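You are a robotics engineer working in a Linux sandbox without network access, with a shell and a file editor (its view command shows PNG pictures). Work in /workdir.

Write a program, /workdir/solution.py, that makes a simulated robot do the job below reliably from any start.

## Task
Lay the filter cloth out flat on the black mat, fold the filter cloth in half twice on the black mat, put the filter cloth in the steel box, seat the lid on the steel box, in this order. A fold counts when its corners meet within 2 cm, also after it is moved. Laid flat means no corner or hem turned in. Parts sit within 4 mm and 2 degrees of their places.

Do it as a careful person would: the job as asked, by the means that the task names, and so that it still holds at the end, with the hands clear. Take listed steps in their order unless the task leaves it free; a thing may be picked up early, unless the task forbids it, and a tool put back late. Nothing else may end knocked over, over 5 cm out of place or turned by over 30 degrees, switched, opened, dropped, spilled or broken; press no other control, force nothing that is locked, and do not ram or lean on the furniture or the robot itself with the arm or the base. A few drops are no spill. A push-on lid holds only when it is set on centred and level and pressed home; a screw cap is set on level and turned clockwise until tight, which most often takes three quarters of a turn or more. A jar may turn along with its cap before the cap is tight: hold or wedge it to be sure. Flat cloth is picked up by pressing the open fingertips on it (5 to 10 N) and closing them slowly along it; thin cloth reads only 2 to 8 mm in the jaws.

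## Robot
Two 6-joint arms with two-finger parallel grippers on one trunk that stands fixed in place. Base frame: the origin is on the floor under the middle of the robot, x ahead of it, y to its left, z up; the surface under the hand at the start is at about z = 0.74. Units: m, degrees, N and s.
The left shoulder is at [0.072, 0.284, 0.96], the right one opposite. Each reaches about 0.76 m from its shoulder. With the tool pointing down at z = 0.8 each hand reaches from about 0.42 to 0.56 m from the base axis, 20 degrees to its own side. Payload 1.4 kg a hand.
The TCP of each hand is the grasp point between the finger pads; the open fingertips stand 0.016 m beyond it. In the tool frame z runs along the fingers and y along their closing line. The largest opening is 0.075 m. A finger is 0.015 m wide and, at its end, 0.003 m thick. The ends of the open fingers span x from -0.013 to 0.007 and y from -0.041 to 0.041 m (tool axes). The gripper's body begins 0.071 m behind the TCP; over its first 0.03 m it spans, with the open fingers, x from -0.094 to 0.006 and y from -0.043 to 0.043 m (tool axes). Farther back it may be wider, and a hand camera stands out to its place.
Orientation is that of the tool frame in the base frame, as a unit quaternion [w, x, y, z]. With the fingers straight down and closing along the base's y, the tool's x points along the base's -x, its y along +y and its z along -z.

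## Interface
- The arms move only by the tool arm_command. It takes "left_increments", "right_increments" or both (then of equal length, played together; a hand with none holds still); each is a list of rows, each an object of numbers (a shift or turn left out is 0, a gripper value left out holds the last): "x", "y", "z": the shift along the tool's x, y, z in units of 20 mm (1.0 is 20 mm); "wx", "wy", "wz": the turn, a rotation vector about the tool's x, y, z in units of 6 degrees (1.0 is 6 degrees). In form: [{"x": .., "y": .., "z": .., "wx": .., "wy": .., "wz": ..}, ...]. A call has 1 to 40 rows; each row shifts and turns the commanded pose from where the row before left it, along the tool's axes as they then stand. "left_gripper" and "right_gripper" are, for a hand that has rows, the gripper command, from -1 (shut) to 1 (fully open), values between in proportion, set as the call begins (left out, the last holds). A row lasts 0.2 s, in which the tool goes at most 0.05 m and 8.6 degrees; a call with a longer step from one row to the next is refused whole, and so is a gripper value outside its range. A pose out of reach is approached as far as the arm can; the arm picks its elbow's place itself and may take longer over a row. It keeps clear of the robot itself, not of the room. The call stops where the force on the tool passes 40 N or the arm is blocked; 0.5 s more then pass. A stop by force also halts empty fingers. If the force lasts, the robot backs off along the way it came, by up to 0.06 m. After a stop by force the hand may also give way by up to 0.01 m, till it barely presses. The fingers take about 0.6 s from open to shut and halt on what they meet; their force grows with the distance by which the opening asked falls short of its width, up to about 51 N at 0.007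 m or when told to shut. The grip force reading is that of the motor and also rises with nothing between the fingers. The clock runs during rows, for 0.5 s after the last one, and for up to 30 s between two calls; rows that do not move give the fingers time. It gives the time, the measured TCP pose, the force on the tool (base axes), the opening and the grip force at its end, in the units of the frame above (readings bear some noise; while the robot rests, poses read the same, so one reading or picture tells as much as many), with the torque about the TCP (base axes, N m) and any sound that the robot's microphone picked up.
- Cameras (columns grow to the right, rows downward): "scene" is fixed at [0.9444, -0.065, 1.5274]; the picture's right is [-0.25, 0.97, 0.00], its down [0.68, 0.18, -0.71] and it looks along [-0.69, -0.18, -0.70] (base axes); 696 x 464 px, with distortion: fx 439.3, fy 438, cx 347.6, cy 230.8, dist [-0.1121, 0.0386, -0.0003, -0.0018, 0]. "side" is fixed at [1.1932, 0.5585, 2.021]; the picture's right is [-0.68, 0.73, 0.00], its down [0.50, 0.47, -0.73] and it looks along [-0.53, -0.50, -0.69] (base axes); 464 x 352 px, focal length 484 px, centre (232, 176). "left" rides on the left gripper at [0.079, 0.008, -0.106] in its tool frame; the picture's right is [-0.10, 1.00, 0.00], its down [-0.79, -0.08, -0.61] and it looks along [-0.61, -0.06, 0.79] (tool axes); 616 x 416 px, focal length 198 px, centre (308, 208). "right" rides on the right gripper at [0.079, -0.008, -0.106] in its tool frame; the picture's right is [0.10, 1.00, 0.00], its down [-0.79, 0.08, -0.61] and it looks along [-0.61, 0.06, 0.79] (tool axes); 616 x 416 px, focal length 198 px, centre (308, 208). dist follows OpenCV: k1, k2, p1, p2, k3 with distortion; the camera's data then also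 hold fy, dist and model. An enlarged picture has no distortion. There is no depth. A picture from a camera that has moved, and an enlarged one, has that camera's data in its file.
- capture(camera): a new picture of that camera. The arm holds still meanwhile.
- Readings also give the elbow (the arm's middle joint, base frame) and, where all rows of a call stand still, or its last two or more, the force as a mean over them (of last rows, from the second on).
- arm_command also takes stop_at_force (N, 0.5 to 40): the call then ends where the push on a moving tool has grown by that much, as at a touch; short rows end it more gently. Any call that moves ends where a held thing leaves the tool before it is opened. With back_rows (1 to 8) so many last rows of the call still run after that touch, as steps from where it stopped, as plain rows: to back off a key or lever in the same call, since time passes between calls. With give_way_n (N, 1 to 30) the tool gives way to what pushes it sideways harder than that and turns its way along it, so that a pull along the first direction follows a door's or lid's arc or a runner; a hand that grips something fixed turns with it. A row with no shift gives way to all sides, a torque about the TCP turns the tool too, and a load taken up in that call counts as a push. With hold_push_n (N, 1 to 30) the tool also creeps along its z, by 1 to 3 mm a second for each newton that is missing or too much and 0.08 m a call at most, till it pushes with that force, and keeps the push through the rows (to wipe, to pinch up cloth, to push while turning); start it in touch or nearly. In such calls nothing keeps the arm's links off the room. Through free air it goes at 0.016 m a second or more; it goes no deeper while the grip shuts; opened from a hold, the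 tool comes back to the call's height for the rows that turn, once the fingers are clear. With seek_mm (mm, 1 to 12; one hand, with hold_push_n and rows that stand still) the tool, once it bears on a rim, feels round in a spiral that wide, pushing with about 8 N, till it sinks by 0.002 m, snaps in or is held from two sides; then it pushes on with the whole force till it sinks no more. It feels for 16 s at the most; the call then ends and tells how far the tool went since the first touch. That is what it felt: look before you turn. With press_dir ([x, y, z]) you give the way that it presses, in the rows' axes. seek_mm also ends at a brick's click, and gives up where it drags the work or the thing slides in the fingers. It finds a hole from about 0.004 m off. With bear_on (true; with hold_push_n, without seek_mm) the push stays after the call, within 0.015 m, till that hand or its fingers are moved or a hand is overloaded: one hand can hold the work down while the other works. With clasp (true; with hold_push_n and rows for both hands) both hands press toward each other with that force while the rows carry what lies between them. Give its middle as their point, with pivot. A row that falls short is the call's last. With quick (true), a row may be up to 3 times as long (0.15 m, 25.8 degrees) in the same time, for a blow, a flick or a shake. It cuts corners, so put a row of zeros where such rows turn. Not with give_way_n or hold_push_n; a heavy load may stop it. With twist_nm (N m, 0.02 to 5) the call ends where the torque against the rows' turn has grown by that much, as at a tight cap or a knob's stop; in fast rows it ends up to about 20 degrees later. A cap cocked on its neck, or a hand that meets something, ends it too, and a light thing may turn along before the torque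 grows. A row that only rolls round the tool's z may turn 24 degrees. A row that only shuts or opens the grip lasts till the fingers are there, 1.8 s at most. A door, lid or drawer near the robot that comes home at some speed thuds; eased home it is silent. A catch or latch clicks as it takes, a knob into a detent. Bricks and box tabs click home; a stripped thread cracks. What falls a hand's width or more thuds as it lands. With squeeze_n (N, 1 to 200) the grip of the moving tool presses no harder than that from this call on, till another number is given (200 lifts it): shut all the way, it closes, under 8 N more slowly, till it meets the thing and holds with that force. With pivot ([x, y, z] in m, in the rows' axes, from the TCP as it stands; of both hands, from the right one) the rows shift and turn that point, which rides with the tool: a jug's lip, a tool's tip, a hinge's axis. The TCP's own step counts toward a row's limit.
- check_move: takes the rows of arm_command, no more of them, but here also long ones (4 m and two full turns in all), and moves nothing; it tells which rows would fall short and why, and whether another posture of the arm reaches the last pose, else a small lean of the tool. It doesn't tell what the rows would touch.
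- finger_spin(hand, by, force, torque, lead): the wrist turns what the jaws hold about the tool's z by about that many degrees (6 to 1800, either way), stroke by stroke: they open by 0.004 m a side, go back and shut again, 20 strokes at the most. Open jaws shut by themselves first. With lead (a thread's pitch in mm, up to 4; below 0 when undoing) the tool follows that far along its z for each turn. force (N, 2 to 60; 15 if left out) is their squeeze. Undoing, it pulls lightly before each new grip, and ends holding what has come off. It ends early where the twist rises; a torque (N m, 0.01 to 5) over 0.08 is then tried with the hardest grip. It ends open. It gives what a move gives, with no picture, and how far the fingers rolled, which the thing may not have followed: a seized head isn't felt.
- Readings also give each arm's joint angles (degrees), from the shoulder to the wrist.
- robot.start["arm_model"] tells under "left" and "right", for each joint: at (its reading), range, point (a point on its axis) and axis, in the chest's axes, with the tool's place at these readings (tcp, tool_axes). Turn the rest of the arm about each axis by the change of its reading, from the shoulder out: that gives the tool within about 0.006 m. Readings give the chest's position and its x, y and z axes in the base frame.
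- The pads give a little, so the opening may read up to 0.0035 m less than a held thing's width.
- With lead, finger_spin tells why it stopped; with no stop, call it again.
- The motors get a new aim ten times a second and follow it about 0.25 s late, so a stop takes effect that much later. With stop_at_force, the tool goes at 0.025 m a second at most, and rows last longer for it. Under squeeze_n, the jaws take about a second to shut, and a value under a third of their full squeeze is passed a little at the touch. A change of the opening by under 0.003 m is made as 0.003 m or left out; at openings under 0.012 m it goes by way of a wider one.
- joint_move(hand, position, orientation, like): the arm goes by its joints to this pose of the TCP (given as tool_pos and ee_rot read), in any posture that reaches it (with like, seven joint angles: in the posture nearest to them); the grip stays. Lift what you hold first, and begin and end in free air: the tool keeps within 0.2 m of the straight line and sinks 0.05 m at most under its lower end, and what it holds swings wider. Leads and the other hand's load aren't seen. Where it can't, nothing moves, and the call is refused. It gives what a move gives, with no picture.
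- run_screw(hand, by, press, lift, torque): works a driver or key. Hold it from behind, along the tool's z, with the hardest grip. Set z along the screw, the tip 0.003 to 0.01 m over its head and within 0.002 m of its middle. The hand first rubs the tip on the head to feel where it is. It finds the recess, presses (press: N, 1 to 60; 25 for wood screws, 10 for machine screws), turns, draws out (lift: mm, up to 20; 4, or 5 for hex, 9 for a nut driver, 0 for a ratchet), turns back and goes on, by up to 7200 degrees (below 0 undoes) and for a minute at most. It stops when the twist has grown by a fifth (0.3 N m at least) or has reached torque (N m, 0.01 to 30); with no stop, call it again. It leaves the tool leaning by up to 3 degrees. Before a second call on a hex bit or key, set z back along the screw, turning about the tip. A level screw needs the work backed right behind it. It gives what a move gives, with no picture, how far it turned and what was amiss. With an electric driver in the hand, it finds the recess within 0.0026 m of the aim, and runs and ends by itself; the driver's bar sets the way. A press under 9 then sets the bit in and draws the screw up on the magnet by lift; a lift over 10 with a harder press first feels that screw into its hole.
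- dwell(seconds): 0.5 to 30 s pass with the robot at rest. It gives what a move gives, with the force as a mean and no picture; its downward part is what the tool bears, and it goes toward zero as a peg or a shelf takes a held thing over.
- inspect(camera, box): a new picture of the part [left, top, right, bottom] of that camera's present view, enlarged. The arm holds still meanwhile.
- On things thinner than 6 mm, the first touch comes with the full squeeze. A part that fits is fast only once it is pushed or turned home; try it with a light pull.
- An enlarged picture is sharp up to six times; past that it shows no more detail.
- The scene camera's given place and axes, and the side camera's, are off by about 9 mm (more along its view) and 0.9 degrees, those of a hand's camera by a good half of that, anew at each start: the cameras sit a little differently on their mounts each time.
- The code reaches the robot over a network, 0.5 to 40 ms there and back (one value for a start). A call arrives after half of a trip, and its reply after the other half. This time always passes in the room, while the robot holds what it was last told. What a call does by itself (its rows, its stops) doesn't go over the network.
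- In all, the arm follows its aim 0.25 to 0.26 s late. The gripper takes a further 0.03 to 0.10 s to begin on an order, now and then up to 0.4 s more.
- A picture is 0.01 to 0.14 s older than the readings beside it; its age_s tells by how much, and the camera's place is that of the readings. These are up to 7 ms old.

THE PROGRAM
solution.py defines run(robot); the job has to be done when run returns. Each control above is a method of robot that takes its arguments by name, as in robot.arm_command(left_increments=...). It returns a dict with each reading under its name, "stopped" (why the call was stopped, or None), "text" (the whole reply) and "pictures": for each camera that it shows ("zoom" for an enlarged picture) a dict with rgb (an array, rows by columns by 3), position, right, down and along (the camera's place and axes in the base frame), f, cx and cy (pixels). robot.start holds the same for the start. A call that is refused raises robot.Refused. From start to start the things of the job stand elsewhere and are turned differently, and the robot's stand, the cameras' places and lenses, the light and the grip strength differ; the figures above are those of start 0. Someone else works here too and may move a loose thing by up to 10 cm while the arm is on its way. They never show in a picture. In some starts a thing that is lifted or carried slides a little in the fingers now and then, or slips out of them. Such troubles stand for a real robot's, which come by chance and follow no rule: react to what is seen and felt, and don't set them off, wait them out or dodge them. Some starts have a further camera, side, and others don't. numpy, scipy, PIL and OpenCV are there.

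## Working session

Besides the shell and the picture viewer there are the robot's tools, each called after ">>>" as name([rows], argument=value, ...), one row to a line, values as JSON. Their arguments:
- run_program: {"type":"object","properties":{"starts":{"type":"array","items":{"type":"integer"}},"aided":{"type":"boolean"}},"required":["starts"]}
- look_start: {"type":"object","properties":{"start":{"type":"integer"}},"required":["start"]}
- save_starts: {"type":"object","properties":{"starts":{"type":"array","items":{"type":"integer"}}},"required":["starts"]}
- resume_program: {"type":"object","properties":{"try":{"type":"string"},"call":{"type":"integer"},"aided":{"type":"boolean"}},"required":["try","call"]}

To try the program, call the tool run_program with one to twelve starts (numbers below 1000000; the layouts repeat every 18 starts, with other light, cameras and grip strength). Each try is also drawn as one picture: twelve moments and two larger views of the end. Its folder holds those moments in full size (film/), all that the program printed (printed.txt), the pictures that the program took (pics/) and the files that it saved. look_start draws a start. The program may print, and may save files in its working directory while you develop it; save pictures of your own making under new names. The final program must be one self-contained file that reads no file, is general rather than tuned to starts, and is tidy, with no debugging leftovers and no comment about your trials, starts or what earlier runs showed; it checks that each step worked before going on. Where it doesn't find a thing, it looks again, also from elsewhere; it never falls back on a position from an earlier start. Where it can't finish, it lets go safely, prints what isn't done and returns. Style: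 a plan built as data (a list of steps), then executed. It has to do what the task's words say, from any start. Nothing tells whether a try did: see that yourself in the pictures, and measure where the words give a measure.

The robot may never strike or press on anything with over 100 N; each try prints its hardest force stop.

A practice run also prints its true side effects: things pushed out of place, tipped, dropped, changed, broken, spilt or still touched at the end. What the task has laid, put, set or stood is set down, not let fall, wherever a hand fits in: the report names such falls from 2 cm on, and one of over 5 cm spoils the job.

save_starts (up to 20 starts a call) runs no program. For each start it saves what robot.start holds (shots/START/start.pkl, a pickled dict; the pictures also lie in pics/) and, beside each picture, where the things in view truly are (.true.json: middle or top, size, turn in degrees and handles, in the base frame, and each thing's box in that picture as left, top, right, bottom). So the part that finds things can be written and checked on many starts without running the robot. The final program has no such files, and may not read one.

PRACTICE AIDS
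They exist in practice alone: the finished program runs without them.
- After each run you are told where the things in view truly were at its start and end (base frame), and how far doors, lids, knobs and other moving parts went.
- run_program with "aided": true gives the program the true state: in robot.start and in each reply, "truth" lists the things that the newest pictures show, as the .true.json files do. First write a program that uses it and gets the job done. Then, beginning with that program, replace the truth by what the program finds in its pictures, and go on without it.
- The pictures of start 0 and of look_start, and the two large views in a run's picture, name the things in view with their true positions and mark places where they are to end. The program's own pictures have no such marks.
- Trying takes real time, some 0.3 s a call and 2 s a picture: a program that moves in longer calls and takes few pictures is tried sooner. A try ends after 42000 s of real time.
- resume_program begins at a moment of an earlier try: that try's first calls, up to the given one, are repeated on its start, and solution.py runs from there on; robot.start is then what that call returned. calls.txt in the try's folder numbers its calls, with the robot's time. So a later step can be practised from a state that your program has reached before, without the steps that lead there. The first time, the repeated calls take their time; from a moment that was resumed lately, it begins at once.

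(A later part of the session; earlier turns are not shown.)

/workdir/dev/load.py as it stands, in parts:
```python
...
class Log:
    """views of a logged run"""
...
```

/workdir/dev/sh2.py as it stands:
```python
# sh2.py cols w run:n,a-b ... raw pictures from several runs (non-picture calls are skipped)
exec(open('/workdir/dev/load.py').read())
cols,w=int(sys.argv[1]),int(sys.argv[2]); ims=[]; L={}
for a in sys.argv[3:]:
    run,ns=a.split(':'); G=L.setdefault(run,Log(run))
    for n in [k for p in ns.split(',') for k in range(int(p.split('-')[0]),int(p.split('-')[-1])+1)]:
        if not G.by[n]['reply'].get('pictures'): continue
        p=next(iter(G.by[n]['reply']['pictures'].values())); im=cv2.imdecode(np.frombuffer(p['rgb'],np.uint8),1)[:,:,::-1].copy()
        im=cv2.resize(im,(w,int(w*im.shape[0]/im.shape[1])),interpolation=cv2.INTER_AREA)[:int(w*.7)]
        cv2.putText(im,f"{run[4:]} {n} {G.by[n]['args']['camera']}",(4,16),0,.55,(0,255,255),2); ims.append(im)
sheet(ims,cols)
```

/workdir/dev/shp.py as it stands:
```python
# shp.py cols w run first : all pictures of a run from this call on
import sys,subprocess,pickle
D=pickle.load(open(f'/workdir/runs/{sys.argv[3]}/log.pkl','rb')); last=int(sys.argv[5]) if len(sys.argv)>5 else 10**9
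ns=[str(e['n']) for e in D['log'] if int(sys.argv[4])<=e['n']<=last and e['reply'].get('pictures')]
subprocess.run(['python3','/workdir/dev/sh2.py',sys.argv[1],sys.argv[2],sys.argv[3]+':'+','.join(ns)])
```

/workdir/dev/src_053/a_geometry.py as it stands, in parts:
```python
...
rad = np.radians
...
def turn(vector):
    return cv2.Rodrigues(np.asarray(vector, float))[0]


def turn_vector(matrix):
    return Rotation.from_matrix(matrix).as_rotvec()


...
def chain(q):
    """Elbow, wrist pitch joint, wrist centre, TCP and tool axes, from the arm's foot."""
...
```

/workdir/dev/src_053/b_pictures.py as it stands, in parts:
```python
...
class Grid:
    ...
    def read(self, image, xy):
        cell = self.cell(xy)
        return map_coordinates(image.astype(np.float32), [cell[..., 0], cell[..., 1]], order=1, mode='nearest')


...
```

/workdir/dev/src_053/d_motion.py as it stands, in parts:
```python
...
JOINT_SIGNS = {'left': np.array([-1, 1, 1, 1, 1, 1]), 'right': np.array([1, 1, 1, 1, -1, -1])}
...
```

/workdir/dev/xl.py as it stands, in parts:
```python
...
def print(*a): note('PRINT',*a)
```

View /workdir/dev/t.png

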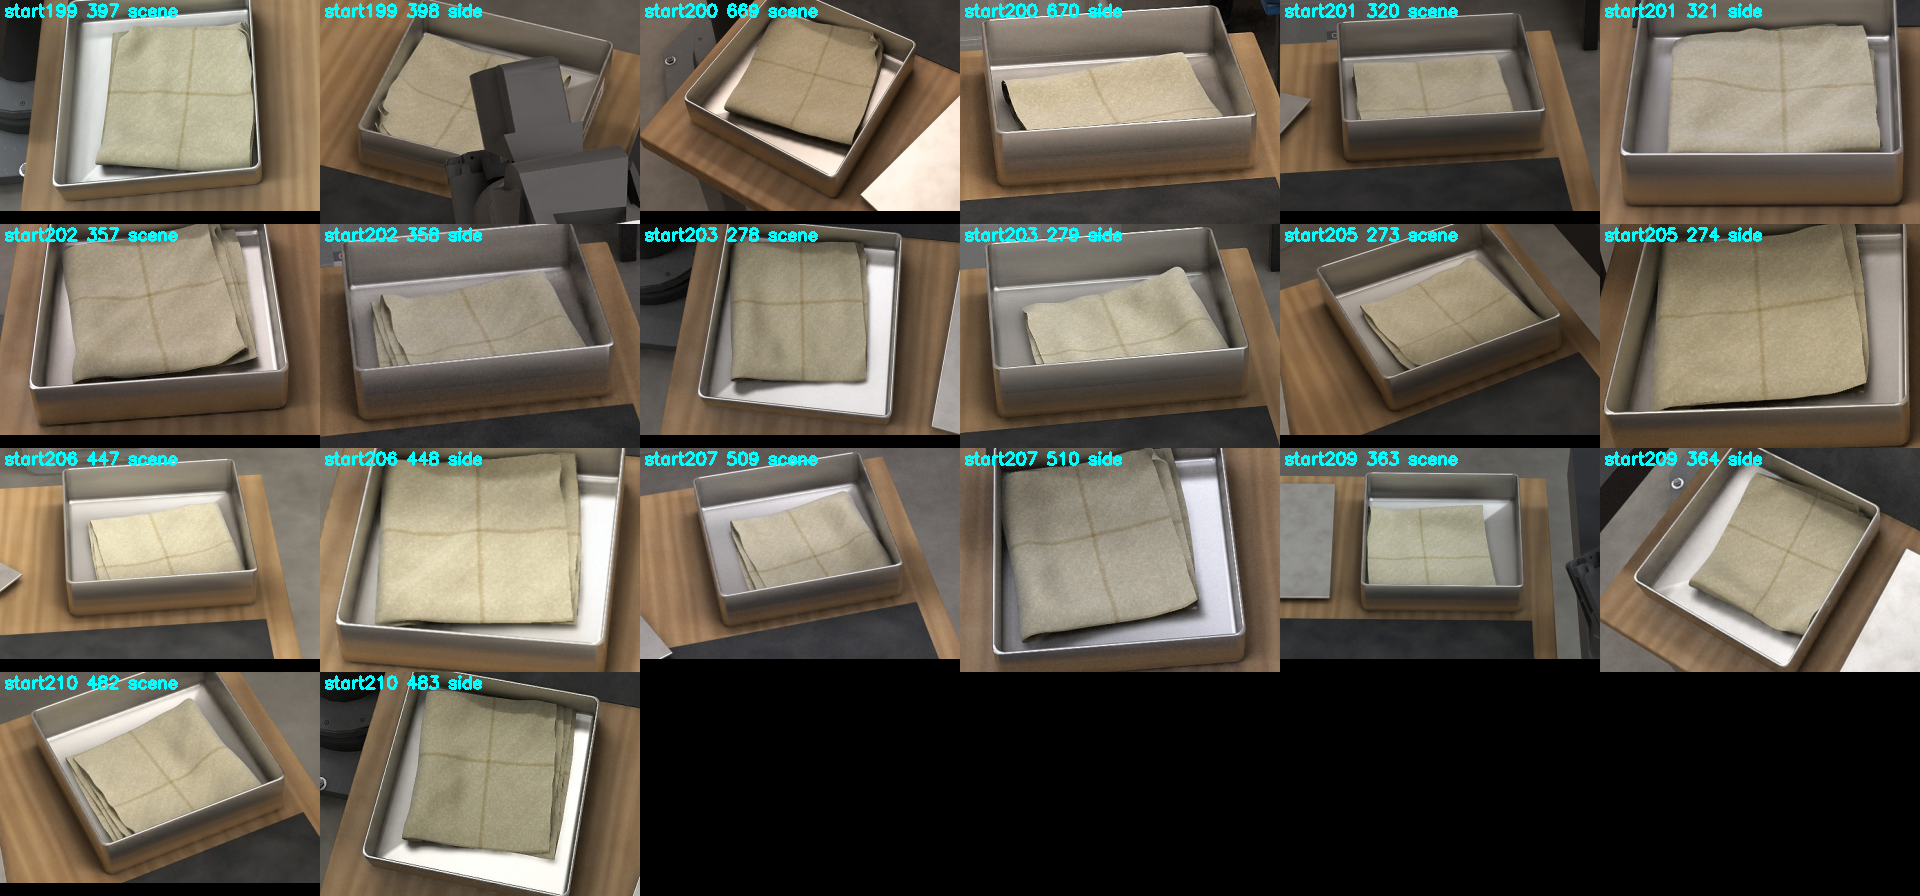

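```bash
cd /workdir && cat dev/harness.py; cat dev/xl.py dev/xc.py dev/xs.py; tail -30 runs/053_start208/notes.txt | cut -c1-220
```

```text
# ================= dev harness
import pickle, time, base64, zlib, builtins
np.set_printoptions(precision=3, suppress=True, linewidth=200)
def pack(sv):
    d = dict(sv.__dict__); d['fixed'] = {k: {**v, 'rgb': v['rgb'].shape} for k, v in d['fixed'].items()}
    return pickle.dumps(d)
def unpack(b):
    sv = Survey.__new__(Survey); sv.__dict__.update(pickle.loads(b))
    sv.fixed = {k: {**v, 'rgb': np.zeros(v['rgb'], np.uint8)} for k, v in sv.fixed.items()}
    return sv
class Spy:
    def __init__(s, robot, n=0):
        s.robot, s.start, s.Refused, s.n, s.log, s.rig, s.extra, s.truth, s.t = robot, robot.start, robot.Refused, n, [], None, None, robot.start.get('truth'), 0
        s.states = {}
    def __getattr__(s, name):
        f = getattr(s.robot, name)
        def g(**k):
            if s.rig is not None:
                s.states[s.n] = dict(survey=pack(s.rig.survey), hands=[dict(aim=s.aims[i], goal=h.goal, load=s.loads[i], opening=h.opening) for i, h in enumerate(s.rig.hands)])
            r = f(**k); s.n += 1; s.t = r.get('time_s', s.t)
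            if s.rig is not None: s.aims = [h.aim.copy() for h in s.rig.hands]; s.loads = [h.load.copy() for h in s.rig.hands]
            if r.get('truth'): s.truth = r['truth']
            s.log.append(dict(n=s.n, name=name, args=k, reply=dict(r), x=None if s.rig is None else s.rig.survey.x.copy(), aims=getattr(s, 'aims', None)))
            if name == 'arm_command':
                odd = [l for l in r['text'].split('\n') if not l.startswith(('left_', 'right_', 'chest', 'time_s', 'truth', 'stops so far')) and 'joints allow' not in l]
                if odd: note('!!', ' '.join(odd)[:130])
            return r
        return g
    def attach(s, rig):
        s.rig = rig; s.aims = [h.aim.copy() for h in rig.hands]; s.loads = [h.load.copy() for h in rig.hands]
    def thing(s, name):
        return next((t for t in s.truth if t['name'] == name), None)
    def save(s):
        if s.rig is not None:
            s.states[s.n] = dict(survey=pack(s.rig.survey), hands=[dict(aim=h.aim, goal=h.goal, load=h.load, opening=h.opening) for h in s.rig.hands])
        for e in s.log:
            for p in e['reply'].get('pictures', {}).values():
                if not isinstance(p['rgb'], bytes): p['rgb'] = cv2.imencode('.jpg', p['rgb'][:, :, ::-1], [cv2.IMWRITE_JPEG_QUALITY, 91, cv2.IMWRITE_JPEG_SAMPLING_FACTOR, cv2.IMWRITE_JPEG_SAMPLING_FACTOR_444])[1].tobytes()
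        class P(pickle.Pickler):
            def reducer_override(p, o):
                t = o if isinstance(o, type) else type(o)
                return (str, (repr(o),)) if '<locals>' in t.__qualname__ else NotImplemented
        with open('log.pkl', 'wb') as f: P(f).dump(dict(log=s.log, states=s.states, start=s.start, extra=dict(mat=s.mat, more=s.extra)))
def dev_rig(robot):
    if RESUME is None:
        spy = Spy(robot); survey = start_survey(spy); rig = Rig(spy, survey); spy.attach(rig)
        spy.mat = spy.thing('black mat') if spy.truth else None
        return spy, rig, False
    R = pickle.loads(zlib.decompress(base64.b64decode(RESUME)))
    def off(r): return abs(r[2]['time_s'] - robot.start.get('time_s', r[2]['time_s'])) + norm(np.subtract(r[2]['right_tool_pos'], robot.start.get('right_tool_pos', r[2]['right_tool_pos'])))
    n, st, start = min(R, key=off)
    spy = Spy(robot, n); survey = unpack(st['survey'])
    spy.start = {**start, **{k: v for k, v in robot.start.items()}, 'truth': start['truth']}; spy.mat = start.get('mat'); spy.truth = start['truth']
    rig = Rig(spy, survey)
    for h, d in zip(rig.hands, st['hands']): h.__dict__.update(d)
    spy.attach(rig)
    return spy, rig, True
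def to_mat(spy, p):
    m = spy.mat; p = np.array(p, float)
    return (p - [m['top'][0], m['top'][1], 0]) @ about_z(rad(m['yaw'] + 90))
SPY = []
def note(*a):
    with open('notes.txt', 'a') as f: builtins.print(f'[{SPY[0].n} {SPY[0].t:.0f}s]' if SPY else '', *[(x * 1e3).round().astype(int).tolist() if isinstance(x, np.ndarray) else f'{x:.3f}' if isinstance(x, float) else x for x in a], file=f)
def say(spy, *a): note(*a)
def stage(tag, scoops=None, margin=None):
    spy = SPY[0]; rig = spy.rig; n0 = spy.n
    if scoops:
        if margin: rig.fixed_views([s.hand.tip for s in scoops], margin)
        elif spy.truth: [spy.inspect(camera=s.hand.name,box=[238,140,378,234]) for s in scoops]
    T = next((t for e in spy.log[::-1][:(spy.n - n0 if scoops else 7)] for t in e['reply'].get('truth') or [] if t['name'] == 'filter cloth'), None)
    if T is None: return note('==', tag, *[f'w{s.hand.width * 1e4:.0f}' for s in scoops or []])
    C = to_mat(spy, T['own_corners'])
    if not scoops: return note('==', tag, 'open', T['lies_open'], 'top', T['top_z'], C - [0, 0, MAT_Z], 'D', np.sort([norm(C[i] - C[j]) for i in range(4) for j in range(i)]))
    if margin:
        a, b = [s.hand.tip for s in scoops]; u = unit(np.r_[(a - b)[:2], 0]); F = np.array([np.cross(u, UP), u, UP]).T; m = (a + b) / 2
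        L = (C - [m[0], m[1], MAT_Z]) @ F
        return note('  ', tag, 'tips z', np.array([a[2], b[2]]) - MAT_Z, 'span', norm(a - b), 'w', [round(s.hand.width * 1e4) for s in scoops], 'corners(fwd,left,z)', L[np.lexsort((L[:, 0], L[:, 1] < 0))], 'D', np.sort([norm(C[i] - C[j]) for i in range(4) for j in range(i)]))
    out = []
    for s in scoops:
        t, A = s.hand.pose(); k = np.argsort(norm(C - t, axis=1))[:s.layers]
        out += [f'{s.hand.name[0]} w{s.hand.width * 1e4:.0f} z{(t[2] - MAT_Z) * 1e3:.0f} pinch {(s.pinch - s.xy) @ s.inward * 1e3:.0f} tool', (C[k] - t) @ A]
    note('  ', tag, *out)
def run(robot):
    spy, rig, resumed = dev_rig(robot); SPY[:] = [spy]
    try: experiment(spy, rig, resumed)
    except Exception:
        import traceback; note(traceback.format_exc())
    spy.save()
LIDS=np.array([[0.263, -0.644], [0.659, -0.388], [0.683, -0.403], [0.705, -0.352], [0.706, -0.343], [0.647, -0.348], [0.618, -0.231], [0.623, -0.29], [0.678, -0.251], [0.73, -0.211], [0.639, -0.254], [0.581, -0.254], [0.667, -0.355], [0.643, -0.302], [0.608, -0.395], [0.644, -0.39], [0.686, -0.363], [0.642, -0.254]])
def layout(spy):
    t=spy.thing('steel lid'); return int(norm(LIDS-t['centre'][:2],axis=1).argmin())
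def last_truth(spy,name):
    return next((t for e in spy.log[::-1] for t in e['reply'].get('truth') or [] if t['name']==name),None) or next(t for t in spy.start['truth'] if t['name']==name)
def true_square(spy,name,half=.103,height=.048):
    t=last_truth(spy,name); return Square(to_mat(spy,t['centre']),rad(t['yaw']-spy.mat['yaw']),half,height)
VARIANT=dict(wide=.03,long=.035,fill=.8,swing=0)
def fresh_truth(name):
    spy=SPY[0]
    for cam in (None,'scene','left','right'):
        if cam: spy.capture(camera=cam)
        for e in spy.log[::-1]:
            if e['name'] not in('capture','inspect'): break
            t=next((t for t in e['reply'].get('truth') or [] if t['name']==name),None)
            if t: return t
    return last_truth(spy,name)
def dq(s,T): return 'None' if s is None else f'{((s.middle-T.middle)*1e3).round(1)} {np.degrees(wrap(s.yaw-T.yaw,np.pi/2)):.1f}d z{(s.height-T.height)*1e3:.1f} sl{np.degrees(s.slope).round(1)}'
def true_lid():
    spy=SPY[0]; t=fresh_truth('steel lid'); s=Square(to_mat(spy,t['centre']),rad(t['yaw']-spy.mat['yaw']),.105,t['centre'][2]-.801+.0515); s.t=t; return s
def stage_lid(tag,a,b=None,aim=None):
    spy=SPY[0]
    if not spy.truth: return note('  ',tag,a.middle,None if b is None else dq(b,a))
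    T=true_lid(); B=true_square(spy,'steel box'); B.height=.0515
    note('  ',tag,'| true-box',dq(T,B).split(' sl')[0],'tilt',T.t['tilt'],'| thought',dq(a,T),*(['| aim',aim-B.middle,'box',B.middle] if aim is not None else ['| seen',dq(b,T)]))
def stage_box(tag,b):
    if SPY[0].truth: note('  ',tag,dq(b,true_square(SPY[0],'steel box')))
    else: note('  ',tag,b and b.middle)
def stage_things(job):
    spy=SPY[0]
    if not spy.truth: return note('   things',job.lid.middle,job.lid.height,job.box.middle)
    L=true_lid(); B=true_square(spy,'steel box')
    if max(norm(job.lid.middle-L.middle),norm(job.box.middle-B.middle),abs(job.lid.height-L.height))>.003 or not job.lid.half: note('   THINGS lid',dq(job.lid,L),job.lid.half,'box',dq(job.box,B))
def print(*a): note('PRINT',*a)
def flat_truth(job):
    t=fresh_truth('filter cloth'); C=to_mat(SPY[0],t['own_corners']); D=np.sort([norm(C[i]-C[j]) for i in range(4) for j in range(i)])
    note('flaw',float(flaw(job.cloth,job.site)))
    return t['lies_open']>=.97 and D[0]>.3 and job.cloth.quad(job.site.ahead) is not None
def attempt(job,name,act,focus,look=True):
    note('####',name,1); ok=True
    try: act(job)
    except (Failed,job.rig.robot.Refused) as e: print(f'{name}: {e}'); ok=False
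    if look or not ok: free_hands(job); job.look(focus)
    return ok
def corners_now():
    return to_mat(SPY[0],fresh_truth('filter cloth')['own_corners'])-[0,0,MAT_Z]
def snap(rig,tag,point,margin=.12,hands=()):
    n=SPY[0].n+1; rig.fixed_views([point],margin)
    for h in hands: rig.glance(h)
    C=corners_now(); note('  snap',tag,f'pic{n}',C,'D',np.sort([norm(C[i]-C[j]) for i in range(4) for j in range(i)]),'tips',*[h.tip-[0,0,MAT_Z] for h in rig.hands],'w',[round(h.width*1e4) for h in rig.hands])
def resumed_job(spy,rig,focus=MAT_FOCUS):
    job=Job(rig); job.box=true_square(spy,'steel box',BOX_HALF,BOX_RIM); job.lid=true_lid(); job.lid.half=LID_HALF; job.lid.height=max(job.lid.height,.008)
    hands=[rig.look(h.name) for h in rig.hands]; steel=rig.fixed_views([at(STEEL_FOCUS)],0.28)
    job.views=hands+rig.fixed_views([at(focus)],.25); job.cloth=cloth_outline(job.views); job.track(steel+hands)
    return job
REC=[]; RNG=[np.random.default_rng(0)]
def stage_fold(tag,scoops):
    rig=SPY[0].rig; snap(rig,tag,np.mean([s.hand.tip for s in scoops],0)*[1,1,0]+[0,0,MAT_Z+.03],.2,[s.hand for s in scoops])
def vary(s,**k):
    for a,v in k.items(): setattr(s,a,v[RNG[0].integers(len(v))] if isinstance(v,tuple) else v)
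    s.aim_at(s.xy); return s
def stage_scoop(tag,scoops):
    spy=SPY[0]
    for s in scoops:
        if isinstance(s,LinePinch): continue
        if tag=='down':
            s.rec=dict(kind=getattr(s,'name',type(s).__name__),hand=s.hand.name,**{k:getattr(s,k) for k in 'xy bisector inward layers opening step lead slide press narrowest tilt facing swing middle pinch'.split()}); REC.append(s.rec); spy.extra=REC
        d=s.rec[tag]=dict(pose=s.hand.pose(),w=s.hand.width,F=s.hand.force.copy(),q=s.hand.q.copy(),n=spy.n)
        if tag!='ready' and (s.layers>1 or tag!='shut'):
            spy.inspect(camera=s.hand.name,box=[218,120,398,242]); d['pic']=spy.n
            if spy.truth: d['C']=to_mat(spy,fresh_truth('filter cloth')['own_corners'])
            if tag in('held','high') and 'C' in d:
                t,A=d['pose']; k=np.argsort(norm(d['C']-t,axis=1))[:s.layers]; r=s.rec
                note(f"   {tag} {r['kind']} {s.hand.name[0]} sw{np.degrees(s.swing):.0f} op{s.opening*1e3:.0f} st{s.step*1e3:.1f} ld{s.lead*1e3:.0f} sl{s.slide} | w{s.hand.width*1e4:.0f} z{(t[2]-MAT_Z)*1e3:.0f} pinch {(s.pinch-s.xy)@s.inward*1e3:.0f} tool",(d['C'][k]-t)@A)
def caught(s):
    d=s.rec.get('high') or s.rec['held']; t,A=d['pose']; k=np.argsort(norm(d['C']-t,axis=1))[:s.layers]; L=(d['C'][k]-t)@A
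    return (d['C'][k][:,2]>t[2]-.006).all() and (np.abs(L[:,1])<.007).all()
def undo(rig,scoops):
    home={s:s.pinch-((s.pinch-s.xy)@s.inward-.015)*s.inward for s in scoops}
    rig.line({s.hand:[s.pose(.004,home[s],1)] for s in scoops},speed=.06)
    rig.grip({s.hand:.016 for s in scoops})
    rig.line({s.hand:[s.pose(.005,home[s]-.024*s.inward),s.pose(.04,home[s]-.024*s.inward)] for s in scoops},speed=.08)
[586 696s]    LEFT pic586 share 0.00 missed False tool [[-3, -1, -11], [4, -2, -15]] z [79, 75]
[593 702s]   snap end pic590 [[-140, -52, 16], [-146, -50, 1], [-136, -47, 25], [-141, -44, 25]] D [6, 11, 12, 16, 25, 26] tips [-132, 76, 15] [-137, -34, 16] w [25, 26]
[602 710s] == area 0.0248 open 0.250 top 0.763 [[-143, -55, 8], [-146, -50, 1], [-152, -59, 12], [-151, -56, 1]] D [8, 9, 11, 11, 11, 15]
[602 710s] shape [160, 163] fill 0.981
[602 710s] boxed [0, 0, 0, 0] [0, 0, 0, 0]
[602 710s] shape [160, 163] fill 0.981
[602 710s] #### put the cloth in the box 1
[607 720s]  miss [4, 2]
[607 720s] press r [  8. 108.] in -45 face 45 tilt 22 z1 off 4,2 F9 step 0.0 |
[610 728s]   swept w39 lag -1 z1.8
[612 729s]    held Straddle r sw0 op75 st0.0 ld0 sl0.85 | w39 z8 pinch 1 tool [[186, -2, -67]]
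[612 729s]   stop [16, 83, 35] facing 19 roll -26 tilt 20 short 0
[612 729s]   stop [59, 57, 35] facing 2 roll -38 tilt 22 short 0
[612 729s]   stop [93, 21, 35] facing -14 roll -50 tilt 22 short 0
[612 729s]   stop [115, -24, 35] facing -30 roll -60 tilt 19 short 0
[612 729s]   stop [128, -72, 35] facing -45 roll -70 tilt 15 short 0
[612 729s]   stop [124, -122, 35] facing -63 roll -82 tilt 8 short 0
[612 729s]   stop [105, -168, 41] facing -79 roll -93 tilt 0 short 0
[612 729s]   stop [74, -207, 62] facing -96 roll -103 tilt 0 short 0
[612 729s]   stop [34, -236, 75] facing -110 roll -103 tilt 0 short 0
[612 729s]   stop [-7, -264, 75] facing -119 roll -102 tilt 0 short 0
[612 729s]   stop [-48, -294, 65] facing -126 roll -101 tilt 0 short 0
[612 729s]   stop [-88, -323, 53] facing -130 roll -100 tilt 0 short 0
[612 729s]   stop [-127, -355, 34] facing -132 roll -99 tilt 0 short 0
[612 729s]   stop [-164, -388, 13] facing -134 roll -107 tilt 10 short 0
[613 736s] !! stopped in row 29 (right hand): the arm was blocked; the commanded pose is now the measured one
[613 736s] PRINT put the cloth in the box: the cloth was lost on the way
[623 746s] == area 0.0150 open 0.180 top 0.795 [[71, -31, 7], [74, -30, 1], [80, -22, 10], [78, -28, 1]] D [4, 7, 10, 11, 13, 13]
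[623 746s] boxed [0, 0, 0, 0] [0, 82, 71, 38]
[623 746s] LEFT UNDONE ['spread the cloth out', 'lay its corners flat', 'turn the cloth the right way', 'fold the cloth in half', 'fold the cloth in half again', 'put the cloth in the box', 'seat the lid on the box']
```

```bash
cd /workdir && cat dev/load.py | head -80; grep -n "blocked\|stopped in" runs/053*/notes.txt | cut -c1-200; python3 - <<'E'
import pickle,numpy as np
np.set_printoptions(precision=3,suppress=True,linewidth=200)
D=pickle.load(open('/workdir/runs/053_start208/log.pkl','rb'))
for e in D['log']:
    if 610<=e['n']<=615:
        r=e['reply']; print(e['n'],e['name'],{k:(len(v) if isinstance(v,list) else v) for k,v in e['args'].items()}); print('  ',r.get('right_tool_pos'),r.get('right_joint angles'),r.get('right_wrist_force'),r.get('right_elbow'),r.get('left_tool_pos'),r.get('stopped'))
E
```

```text
import sys,pickle,json,time,glob
for f in sorted(glob.glob('/workdir/src/[a-y]_*.py')): exec(compile(open(f).read(),f,'exec'))
np.set_printoptions(precision=3,suppress=True,linewidth=200)
class Log:
    """views of a logged run"""
    def __init__(s,name):
        s.D=pickle.load(open(f'/workdir/runs/{name}/log.pkl','rb')); s.log=s.D['log']; s.by={e['n']:e for e in s.log}
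    def survey(s,n):
        k=min(k for k in s.D['states'] if k>=n); sv=Survey.__new__(Survey); sv.__dict__.update(pickle.loads(s.D['states'][k]['survey'])); sv.fixed={k:{**v,'rgb':np.zeros(v['rgb'],np.uint8)} for k,v in getattr(sv,'fixed',{}).items()}; return sv
    def pics(s): return [(e['n'],e['name'],e['args']['camera']) for e in s.log if e['name'] in('capture','inspect')]
    def view(s,n,register=True):
        e=s.by[n]; cam=e['args']['camera']; p=dict(next(iter(e['reply']['pictures'].values())))
        p['rgb']=cv2.imdecode(np.frombuffer(p['rgb'],np.uint8),1)[:,:,::-1]
        sv=s.survey(n); v=sv.view(cam,p)
        if cam in HANDS and register:
            if e['name']=='capture': v.registered=sv.register(v)
            else:
                m=max(k for k,nm,c in s.pics() if k<n and nm=='capture' and c==cam); w=s.view(m); v.place,v.axes=w.place,w.axes
        v.hidden=s.rig(n,sv).hidden(v)
        return v
    def rig(s,n,sv=None):
        st=dict(s.D['start'])
        for e in s.log:
            if e['n']<=n: st.update({k:v for k,v in e['reply'].items() if k.startswith(('left_','right_'))})
        r=type('R',(),dict(start=st)); return Rig(r,sv or s.survey(n))
    def looks(s):
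        'groups of pictures taken without a move between'
        out=[];cur=[]
        for e in s.log:
            if e['name'] in('capture','inspect'): cur.append(e['n'])
            elif cur: out.append(cur);cur=[]
        return out+([cur] if cur else [])
    def rounds(s):
        return [ns for ns in s.looks() if s.by[ns[0]]['name']=='inspect' and s.by[ns[-1]]['name']=='capture' and len(ns)>=3]
    def corners(s,ns):
        T=next((t for t in map(s.truth,ns) if t),None); return None if T is None else s.to_mat(T['own_corners'])
    def truth(s,n,name='filter cloth'):
        T=s.by[n]['reply'].get('truth') or []; return next((t for t in T if t['name']==name),None)
    def to_mat(s,p):
        m=s.D['extra']['mat'] if s.D.get('extra') else next(t for t in s.D['start']['truth'] if t['name']=='black mat')
        return (np.array(p,float)-[m['top'][0],m['top'][1],0])@about_z(rad(m['yaw']+90))
def sheet(ims,cols,out='/workdir/dev/t.png',w=None):
    if w: ims=[cv2.resize(i,(w,int(round(w*i.shape[0]/i.shape[1]))),interpolation=cv2.INTER_AREA) for i in ims]
    H=max(i.shape[0] for i in ims); W=max(i.shape[1] for i in ims)
    ims=[np.pad(i,((0,H-i.shape[0]),(0,W-i.shape[1]),(0,0))) for i in ims]
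    while len(ims)%cols: ims.append(np.zeros_like(ims[0]))
    cv2.imwrite(out,np.vstack([np.hstack(ims[k:k+cols]) for k in range(0,len(ims),cols)])[:,:,::-1])
def top(v,o=None,C=None,low=(-.26,-.24),high=(.24,.46),cs=True):
    g=TABLE_GRID; im=np.ascontiguousarray(g.draw(v,v.rgb,MAT_Z+.001).astype(np.uint8))
    P=lambda p:tuple(int(round(k)) for k in g.cell(p)[::-1])
    if o is not None and len(o.points):
        cv2.polylines(im,[np.int32(np.round(g.cell(o.points)[:,::-1]))],True,(0,255,0),1)
        for c in (o.corners if cs else []):
            cv2.line(im,P(c.xy),P(c.xy+.02*c.inward),(0,255,255),1); cv2.putText(im,f'{c.doubt:.0f}',P(c.xy-.015*c.inward),0,.45,(255,255,0) if c.doubt<4 else (0,200,255))
    if C is not None:
        for i,p in enumerate(C): cv2.circle(im,P(p),4,(255,0,0),1)
    a,b=g.cell(low).astype(int),g.cell(high).astype(int)
    return np.ascontiguousarray(im[a[0]:b[0],a[1]:b[1]])
def cached(o):
    out=[]
    for d in pickle.load(open(f"/workdir/dev/fc/{o['run']}_{o['n']}.pkl",'rb')):
        v=View.__new__(View); v.__dict__.update(d); v.rgb=cv2.imdecode(v.rgb,1)[:,:,::-1]
        v.hidden=np.unpackbits(v.hidden)[:v.rgb.shape[0]*v.rgb.shape[1]].reshape(v.rgb.shape[:2])>0
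        v.logs=np.log(cv2.GaussianBlur(v.rgb.astype(np.float32),(0,0),0.8)+4); out.append(v)
    return out
runs/053_start199/notes.txt:107:[290 284s] !! stopped in row 3 (left hand): the held thing left the tool; the commanded pose is now the measured one
runs/053_start199/notes.txt:197:[521 514s] !! stopped in row 3 (right hand): the held thing left the tool; the commanded pose is now the measured one
runs/053_start206/notes.txt:126:[338 388s] !! stopped in row 3 (right hand): the held thing left the tool; the commanded pose is now the measured one
runs/053_start207/notes.txt:129:[338 347s] !! stopped in row 3 (left hand): the held thing left the tool; the commanded pose is now the measured one
runs/053_start208/notes.txt:10:[38 42s] !! stopped in row 3 (left hand): the held thing left the tool; the commanded pose is now the measured one
runs/053_start208/notes.txt:239:[613 736s] !! stopped in row 29 (right hand): the arm was blocked; the commanded pose is now the measured one
610 arm_command {'right_gripper': -1.0, 'squeeze_n': 30, 'right_increments': 16}
   [0.4252, 0.0976, 0.7516] [47.3, 71.7, 0.0, 43.0, 49.9, 90.2, 2.5] [-8.1, -6.4, 7.5] [0.244, -0.1009, 1.0429] [0.2325, 0.4858, 1.0579] None
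611 arm_command {'right_increments': 3}
   [0.4249, 0.0976, 0.7576] [47.2, 69.9, 0.0, 45.4, 48.6, 90.0, 2.8] [8.0, 8.7, -2.7] [0.2421, -0.103, 1.0511] [0.2326, 0.4859, 1.058] None
612 inspect {'camera': 'right', 'box': 4}
   None None None None None None
613 arm_command {'right_increments': 29}
   [0.5079, -0.175, 0.8265] [10.0, 49.3, 0.0, 69.6, 63.7, 89.0, 103.2] [-8.2, -2.1, -1.1] [0.2772, -0.262, 1.1319] [0.2327, 0.4861, 1.0584] stopped in row 29 (right hand): the arm was blocked; the commanded pose is now the measured one
614 arm_command {'right_increments': 6}
   [0.4808, -0.1167, 0.7647] [17.8, 58.8, 0.0, 66.8, 61.5, 89.2, 98.4] [-6.3, -3.1, 1.8] [0.2941, -0.225, 1.0971] [0.2327, 0.4861, 1.0584] None
615 arm_command {'right_gripper': -0.19999999999999996, 'right_increments': 2}
   [0.4815, -0.1165, 0.7646] [17.8, 58.8, 0.0, 66.7, 61.4, 89.2, 98.2] [-7.4, -2.8, 2.0] [0.2941, -0.225, 1.0971] [0.2327, 0.4861, 1.0584] None
```

```bash
cd /workdir && python3 dev/shp.py 5 380 053_start208 608 623; ls runs/053_start208/film
```

```text
00_0s.png
01_29s.png
02_68s.png
03_95s.png
04_121s.png
05_174s.png
06_218s.png
07_309s.png
08_398s.png
09_496s.png
10_684s.png
11_747s.png
```

```bash
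cd /workdir && python3 - <<'E'
exec(open('dev/load.py').read())
L=Log('053_start208')
e=L.by[613]; rows=e['args']['right_increments']
for r in rows: print(np.array(list(r.values())))
print(e['reply']['text'][:1500])
print(np.degrees(L.by[612]['aims'][1]),np.degrees(L.by[613]['aims'][1]))
for run in ['053_start206','053_start203']:
    M=Log(run); 
    ls=open(f'runs/{run}/notes.txt').read().split('\n'); n=int([l for l in ls if '  stop ' in l][0][1:].split()[0])
    print(run,[l[:90] for l in ls if '  stop ' in l]); print(M.by[n+1]['reply']['right_joint angles'],np.degrees(M.by[n+1]['aims'][1]), M.by[n+1]['reply']['time_s']-M.by[n-1]['reply']['time_s'],len(M.by[n+1]['args']['right_increments']))
E
```

```text
[ 0.091 -0.078  0.075 -0.204  0.33   0.944]
[ 0.117 -0.093  0.297 -0.083  0.258  0.915]
[ 0.096 -0.252  0.239  0.082  0.251  1.041]
[-0.301 -0.149 -0.311  0.025  0.036  1.195]
[-0.402 -0.356 -0.125  0.038 -0.06   1.021]
[-0.955 -0.564  0.131  0.131 -0.518  0.877]
[-0.818 -0.48   0.137  0.068 -0.365  0.878]
[-0.575 -0.491  0.084  0.046 -0.094  0.901]
[-0.149 -0.559 -0.049  0.046  0.37   0.936]
[-0.38  -0.497 -0.021  0.054  0.191  0.941]
[-0.602 -0.447 -0.006  0.077  0.002  0.908]
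[-0.564 -0.495 -0.054  0.156  0.039  0.851]
[-0.607 -0.445 -0.045  0.147  0.027  0.852]
[-0.622 -0.421 -0.051  0.159  0.032  0.839]
[-0.763 -0.11  -0.767 -0.018 -0.056  0.791]
[-0.778 -0.072 -0.761 -0.032 -0.061  0.792]
[-0.747 -0.112 -0.652  0.024 -0.039  0.811]
[-0.567 -0.498 -0.112  0.377  0.07   0.904]
[-0.613 -0.446 -0.094  0.369  0.052  0.91 ]
[-0.579 -0.75   0.239  0.629  0.08   0.917]
[-0.518 -0.63  -0.078  0.514  0.036  0.833]
[-0.573 -0.488 -0.152  0.421  0.012  0.836]
[-0.615 -0.441 -0.128  0.407 -0.003  0.841]
[-0.398 -0.16  -0.222 -0.158  0.027  0.596]
[-0.38  -0.246 -0.192 -0.121  0.026  0.532]
[-0.38  -0.388 -0.158 -0.013  0.01   0.481]
[-0.296 -0.273 -0.098 -0.033  0.013  0.356]
[-0.338 -0.367  0.324  0.126 -0.024  0.362]
[0. 0. 0. 0. 0. 0.]
time_s: 736.5
left_tool_pos: [0.2327, 0.4861, 1.0584]
left_ee_rot: [0.147, -0.373, 0.914, 0.066]
left_wrist_force: [1.0, 0.6, -0.2]
left_torque: [0.01, 0.06, 0.0]
left_grip_width: 0.0185
left_finger_force: 0.1
left_joint angles: [-46.8, -8.8, 0.0, 94.2, 76.0, 90.0, -2.3]
left_elbow: [0.046, 0.2848, 1.2209]
right_tool_pos: [0.5079, -0.175, 0.8265]
right_ee_rot: [-0.02, 0.727, 0.686, -0.015]
right_wrist_force: [-8.2, -2.1, -1.1]
right_torque: [0.02, -0.12, -0.02]
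right_grip_width: 0.0037
right_finger_force: 33.0
right_joint angles: [10.0, 49.3, 0.0, 69.6, 63.7, 89.0, 103.2]
right_elbow: [0.2772, -0.262, 1.1319]
right joints allow a turn about the tool's z of: [10.0, -230.0]
chest position: [-0.0001, 0.0, 0.9601]
chest axes: [[1.0, 0.0, 0.0], [0.0, 1.0, 0.0], [0.0, 0.0, 1.0]]
stops so far: 1
stopped in row 29 (right hand): the arm was blocked; the commanded pose is now the measured one
[46.99  67.109 46.384 48.341 -1.413 -3.605] [46.99  67.109 46.384 48.341 -1.413 -3.605]
053_start206 ['[431 491s]   stop [-17, 82, 35] facing 19 roll -23 tilt 22 short 0', '[431 491s]   stop [26, 56, 35] facing 2 roll -34 tilt 24 short 0', '[431 491s]   stop [60, 20, 35] facing -14 roll -47 tilt 24 short 0', '[431 491s]   stop [84, -24, 35] facing -28 roll -56 tilt 21 short 0', '[431 491s]   stop [102, -70, 35] facing -41 roll -64 tilt 19 short 0', '[431 491s]   stop [109, -120, 35] facing -57 roll -73 tilt 14 short 0', '[431 491s]   stop [95, -167, 43] facing -75 roll -86 tilt 6 short 0', '[431 491s]   stop [67, -208, 64] facing -92 roll -98 tilt 0 short 0', '[431 491s]   stop [29, -242, 75] facing -106 roll -100 tilt 0 short 0', '[431 491s]   stop [-10, -272, 75] facing -116 roll -99 tilt 0 short 0', '[431 491s]   stop [-50, -302, 65] facing -123 roll -99 tilt 0 short 0', '[431 491s]   stop [-90, -332, 53] facing -129 roll -98 tilt 0 short 0', '[431 491s]   stop [-130, -363, 34] facing -132 roll -97 tilt 0 short 0', '[431 491s]   stop [-168, -395, 13] facing -134 roll -104 tilt 11 short 0']
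[8.8, 61.8, 0.0, 49.2, 74.3, 88.9, 98.3] [46.636 68.451 42.792 49.962  1.627  3.072] 6.699999999999989 29
053_start203 ['[262 300s]   stop [-30, 93, 35] facing 18 roll -22 tilt 15 short 0', '[262 300s]   stop [12, 67, 35] facing 1 roll -33 tilt 18 short 0', '[262 300s]   stop [46, 30, 35] facing -15 roll -45 tilt 18 short 0', '[262 300s]   stop [70, -14, 35] facing -28 roll -53 tilt 17 short 0', '[262 300s]   stop [90, -59, 35] facing -40 roll -59 tilt 15 short 0', '[262 300s]   stop [102, -108, 35] facing -54 roll -68 tilt 13 short 0', '[262 300s]   stop [95, -157, 44] facing -72 roll -80 tilt 7 short 0', '[262 300s]   stop [69, -199, 65] facing -89 roll -92 tilt 0 short 0', '[262 300s]   stop [33, -234, 75] facing -103 roll -101 tilt 0 short 0', '[262 300s]   stop [-6, -266, 75] facing -114 roll -100 tilt 0 short 0', '[262 300s]   stop [-46, -295, 65] facing -123 roll -100 tilt 0 short 0', '[262 300s]   stop [-87, -324, 53] facing -129 roll -99 tilt 0 short 0', '[262 300s]   stop [-127, -354, 34] facing -132 roll -98 tilt 0 short 0', '[262 300s]   stop [-166, -385, 13] facing -135 roll -106 tilt 11 short 0']
[4.5, 65.4, 0.0, 43.7, 78.6, 90.1, 91.7] [44.646 67.167 44.048 57.603  0.81   2.36 ] 6.599999999999966 28
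```

```bash
cd /workdir && cat > /tmp/a.py <<'E'
exec(open('/workdir/dev/load.py').read())
import re
for run in sorted(glob.glob('/workdir/runs/053*')):
    run=run.split('/')[-1]
    M=Log(run); ls=open(f'/workdir/runs/{run}/notes.txt').read().split('\n'); s=[l for l in ls if '  stop ' in l]
    if not s: continue
    n=int(s[0][1:].split()[0]); e=M.by[n+1]
    q0=e['aims'][1]; tcp,ax=chain(q0)[3:]
    for r in e['args']['right_increments']:
        v=np.array(list(r.values())); tcp=tcp+ax@v[:3]*.02; ax=ax@turn(v[3:]*rad(6))
    a=np.array(e['reply']['right_joint angles'])[[0,1,3,4,5,6]]; q=rad(a-[0,0,0,0,90,0])*JOINT_SIGNS['right']
    t2,a2=chain(q)[3:]
    print(run,(tcp-t2)*1e3,np.degrees(turn_vector(ax@a2.T)),e['reply']['stopped'] and 'STOP',a, np.array(e['reply']['right_wrist_force']))
E
python3 /tmp/a.py; grep -h "arm was blocked" runs/04*/notes.txt runs/05*/notes.txt runs/03*/notes.txt | wc -l; grep  "arm was blocked" runs/04*/notes.txt runs/05*/notes.txt runs/03*/notes.txt | cut -c1-150 | head -30
```

```text
053_start199 [ 4.027 -6.606 -0.552] [-0.135 -0.825 -1.658] None [-1.7 41.2 82.1 55.3 87.  84.2] [ 7.6  0.7 -0.6]
053_start200 [-1.181 -3.242 -7.903] [-0.863  1.361 -1.687] None [ 1.6 64.3 39.4 78.1 90.3 65.4] [-12.6   0.   -1.8]
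053_start201 [ -1.623  -3.909 -10.009] [-0.766  1.573 -1.203] None [ 2.  62.4 42.9 74.6 89.6 66. ] [-9.7  0.   0.5]
053_start202 [-1.285 -2.12  19.111] [ 0.912 -0.597 -1.626] None [-2.  67.5 35.8 73.3 87.4 98.1] [10.7 -0.3 -1.3]
053_start203 [ 9.414  0.204 25.388] [ 0.943 -2.52  -1.587] None [ 4.5 65.4 43.7 78.6 90.1 91.7] [-2.   0.  -3.1]
053_start205 [ 7.795 -6.182 12.101] [-0.514 -2.342 -1.807] None [ 10.1  47.6  74.9  58.6  89.6 102.1] [ 8.2  1.2 -1. ]
053_start206 [ 7.16  -0.196 26.356] [ 0.913 -2.388 -1.402] None [ 8.8 61.8 49.2 74.3 88.9 98.3] [-1.7  0.1 -3.6]
053_start207 [ 0.274 -1.587 20.18 ] [ 1.175 -0.534 -1.495] None [ 9.2 67.6 36.2 68.8 88.9 91.3] [ 9.9  2.2 -0.9]
053_start208 [ 2.409 -4.755 -0.17 ] [ 0.628  1.487 -2.024] STOP [ 10.   49.3  69.6  63.7  89.  103.2] [-8.2 -2.1 -1.1]
053_start209 [-2.089 -4.775 11.686] [-0.662 -0.635 -1.422] None [ 8.1 38.8 86.5 49.8 91.4 81.9] [ 7.4  2.  -1.8]
053_start210 [ 5.723 -5.181 14.302] [-0.719 -2.41  -1.274] None [ 3.7 58.5 53.3 68.6 87.7 94.4] [10.6  0.9 -0.6]
8
runs/050_start185/notes.txt:[264 293s] !! stopped in row 11 (right hand): the arm was blocked; the commanded pose is now the measured one
runs/053_start208/notes.txt:[613 736s] !! stopped in row 29 (right hand): the arm was blocked; the commanded pose is now the measured one
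runs/030_start17/notes.txt:[108 135s] !! stopped in row 8 (right hand): the arm was blocked (hand on something outside); the commanded pose is now the
runs/033_start28/notes.txt:[142 174s] !! stopped in row 15 (right hand): the arm was blocked; the commanded pose is now the measured one
runs/035_start64/notes.txt:[287 401s] !! stopped in row 15 (right hand): the arm was blocked; the commanded pose is now the measured one
runs/036_start77/notes.txt:[138 175s] !! stopped in row 15 (right hand): the arm was blocked; the commanded pose is now the measured one
runs/037_start100/notes.txt:[225 259s] !! stopped in row 15 (right hand): the arm was blocked; the commanded pose is now the measured one
runs/037_start100/notes.txt:[235 270s] !! stopped in row 15 (right hand): the arm was blocked; the commanded pose is now the measured one
```

```bash
cd /workdir && cat dev/an120.py; python3 dev/an120.py 053 -v -b
```

```text
# compact: per fold F1 pair errors, F2 and BOX positions (ahead, toward hem side) relative to NB..; stats
import sys,re,glob,numpy as np
np.set_printoptions(linewidth=220,precision=1,suppress=True)
def spread(P): return max(np.linalg.norm((a-b)[:2]) for a in P for b in P),max(np.linalg.norm(a-b) for a in P for b in P)
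def folds(prefixes):
    R=[]
    for run in sorted(r.split('/')[-1] for p in prefixes for r in glob.glob(f'/workdir/runs/{p}*')):
        tag='';order=None;F=None;rec=None
        try: L=open(f'/workdir/runs/{run}/notes.txt')
        except OSError: continue
        for l in L:
            if '####' in l: tag=l.split('#### ')[1].strip(); continue
            m=re.search(r' limp .* hem (-?1)',l)
            if m and F is not None:
                side=int(m[1]); near=F[:,0]<F[:,0].mean(); bottom=(F[:,1]-F[:,1].mean())*side<0
                try: order=[int(np.flatnonzero((near==a)&(bottom==b))[0]) for a,b in((1,1),(1,0),(0,0),(0,1))]
                except IndexError: order=None; continue
                rec=dict(run=run,hem=side,flat=F[order],par='SW'[order[0]%2]); R.append(rec)
            m=re.search(r'== area.*?(\[\[.*?\]\])',l)
            if not m: continue
            F=np.array(eval(m[1]),float)
            if order is None: continue
            key='F2' if tag.startswith('fold the cloth in half again') else 'F1' if tag.startswith('fold') else 'BOX' if tag.startswith('put') else None
            if key: rec[key]=F[order]; rec[key+'n']=l.split(']')[0][1:]
    return R
if __name__=='__main__':
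    verbose='-v' in sys.argv; R=folds([a for a in sys.argv[1:] if a[0]!='-']); T=[];B=[]
    for r in R:
        s=np.array([1,r['hem'],1])
        line=f"{r['run']:13} hem{r['hem']:+d} {r['par']}"
        if 'F1' in r: C=r['F1']*s; line+=f" F1 {(C[1]-C[0])[:2].astype(int)} {(C[2]-C[3])[:2].astype(int)}"
        if 'F2' in r and spread(r['F2'])[0]<60:
            P=r['F2']*s; Q=P-P.mean(0); T.append(np.c_[Q[:,:2],P[:,2]]); line+=f" F2 x{Q[:,0].round().astype(int)} y{Q[:,1].round().astype(int)} z{P[:,2].astype(int)} %.0f/%.0f"%spread(P)
            if 'BOX' in r:
                a=np.radians(-90 if r['hem']>0 else 180); M=np.array([[np.cos(a),-np.sin(a),0],[np.sin(a),np.cos(a),0],[0,0,1]])
                P=(r['BOX']@M)*s; Q2=P-P.mean(0); line+=f" BOX x{Q2[:,0].round().astype(int)} y{Q2[:,1].round().astype(int)} z{P[:,2].astype(int)} %.0f/%.0f"%spread(P)
                if spread(P)[0]<45: B.append(Q2-Q)
        if verbose: print(re.sub(r'\[ +','[',re.sub(' +',' ',line)))
    T=np.array(T); print(len(T),'F2 mean x',T[:,:,0].mean(0),'y',T[:,:,1].mean(0),'z',T[:,:,2].mean(0)); print('   sd x',T[:,:,0].std(0),'y',T[:,:,1].std(0),'z',T[:,:,2].std(0))
    for nm,d in(('flap',T[:,2:].mean(1)-T[:,:2].mean(1)),('NT-NB',T[:,1]-T[:,0]),('FT-FB',T[:,2]-T[:,3])): print('  ',nm,'mean',d.mean(0),'sd',d.std(0))
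    S=np.array([spread(P) for P in T]); print('   xy',np.percentile(S[:,0],[50,80,90]),(S[:,0]<=20).mean().round(2),'D',np.percentile(S[:,1],[50,80,90]),(S[:,1]<=20).mean().round(2))
    U=T.copy(); U[:,2:,:2]-=(T[:,2:].mean(1)-T[:,:2].mean(1)).mean(0)[:2]; S=np.array([spread(P) for P in U]); print('   unbiased xy',np.percentile(S[:,0],[50,80,90]),(S[:,0]<=20).mean().round(2),'D',np.percentile(S[:,1],[50,80,90]),(S[:,1]<=20).mean().round(2))
    U=T.copy(); U[:,2:,:2]-=(T[:,2:].mean(1)-T[:,:2].mean(1))[:,None,:2]; S=np.array([spread(P) for P in U]); print('   ideal flap xy',np.percentile(S[:,0],[50,80,90]),(S[:,0]<=20).mean().round(2),'D',np.percentile(S[:,1],[50,80,90]),(S[:,1]<=20).mean().round(2))
    if B and '-b' in sys.argv: B=np.array(B); print(len(B),'tow change x',B[:,:,0].mean(0),'y',B[:,:,1].mean(0),'sd',B[:,:,0].std(0),B[:,:,1].std(0))
053_start199 hem+1 W F1 [13 -6] [-4 -2] F2 x[-6 0 4 2] y[1 3 -1 -4] z[1 9 17 22] 10/23 BOX x[-7 -4 4 8] y[9 4 -6 -6] z[14 26 29 33] 21/28
053_start200 hem+1 W F1 [-15 12] [-12 -6] F2 x[9 -2 -4 -2] y[-6 7 -1 0] z[1 3 17 21] 17/24 BOX x[-7 -7 5 8] y[5 3 -4 -4] z[25 28 36 36] 17/21
053_start201 hem+1 W F1 [-1 -5] [-10 -3] F2 x[0 2 0 -4] y[4 2 -2 -4] z[2 3 9 12] 9/13 BOX x[-2 -2 6 -2] y[3 -1 -4 1] z[4 8 13 15] 11/14
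053_start202 hem-1 W F1 [-3 4] [-2 0] F2 x[-4 0 1 2] y[-3 2 -1 1] z[3 3 14 15] 7/14 BOX x[-15 1 3 12] y[1 2 -4 1] z[6 19 15 17] 27/29
053_start203 hem-1 W F1 [-13 8] [-6 -8] F2 x[7 0 -5 -3] y[-8 4 0 4] z[1 1 13 6] 15/19 BOX x[-5 1 -1 5] y[4 2 -8 2] z[12 13 19 18] 12/14
053_start204 hem-1 W F1 [1 0] [-2 -6]
053_start204 hem-1 W F1 [3 3] [2 -14]
053_start205 hem-1 W F1 [-1 4] [-4 -1] F2 x[1 2 -7 4] y[0 4 2 -6] z[1 7 9 15] 14/16 BOX x[-2 -2 -4 8] y[1 0 -1 -1] z[6 20 22 20] 12/18
053_start206 hem-1 W F1 [-1 -4] [-2 0] F2 x[0 0 -4 4] y[-2 -5 8 0] z[1 3 1 10] 14/14 BOX x[-2 -5 -3 9] y[0 0 0 -2] z[22 24 28 27] 14/14
053_start207 hem-1 W F1 [-9 5] [0 1] F2 x[4 -2 -1 0] y[-8 5 -2 5] z[1 8 16 16] 14/20 BOX x[-12 -4 6 10] y[6 2 -8 0] z[24 29 26 30] 24/25
053_start208 hem-1 W F1 [3 2] [-11 -13] F2 x[2 5 -3 -4] y[-5 0 1 4] z[1 8 1 12] 11/15 BOX x[2 5 -2 -4] y[-2 -3 0 6] z[1 7 1 10] 13/13
053_start209 hem+1 W F1 [1 2] [2 -9] F2 x[1 7 -7 -2] y[-2 2 -6 6] z[1 2 10 8] 17/18 BOX x[-1 1 4 -3] y[2 2 -9 4] z[3 5 21 15] 15/22
053_start210 hem-1 W F1 [3 9] [-13 -9] F2 x[-7 -3 3 8] y[-10 2 8 -1] z[1 1 6 9] 21/21 BOX x[-11 -6 4 12] y[1 1 0 -1] z[3 7 12 17] 23/27
11 F2 mean x [ 0.7  0.9 -2.   0.4] y [-3.4  2.4  0.6  0.4] z [ 1.3  4.4 10.3 13.3]
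   sd x [4.7 3.  3.6 3.5] y [4.1 3.  4.1 3.7] z [0.6 2.9 5.5 4.9]
   flap mean [-1.5  1.   9. ] sd [5.8 4.5 4.2]
   NT-NB mean [0.2 5.8 3.1] sd [5.3 5.5 3.1]
   FT-FB mean [-2.4  0.2 -3. ] sd [4.2 6.3 4.8]
   xy [13.6 16.6 17. ] 0.91 D [18.5 21.2 22.7] 0.64
   unbiased xy [13.1 16.  17. ] 0.91 D [17.4 21.1 22.7] 0.73
   ideal flap xy [12.6 13.6 14.3] 1.0 D [13.9 18.2 21. ] 0.82
11 tow change x [-6.4 -3.   4.   5.4] y [ 6.2 -1.3 -4.5 -0.5] sd [5.8 2.3 3.6 4. ] [4.7 2.7 2.5 3.2]
```

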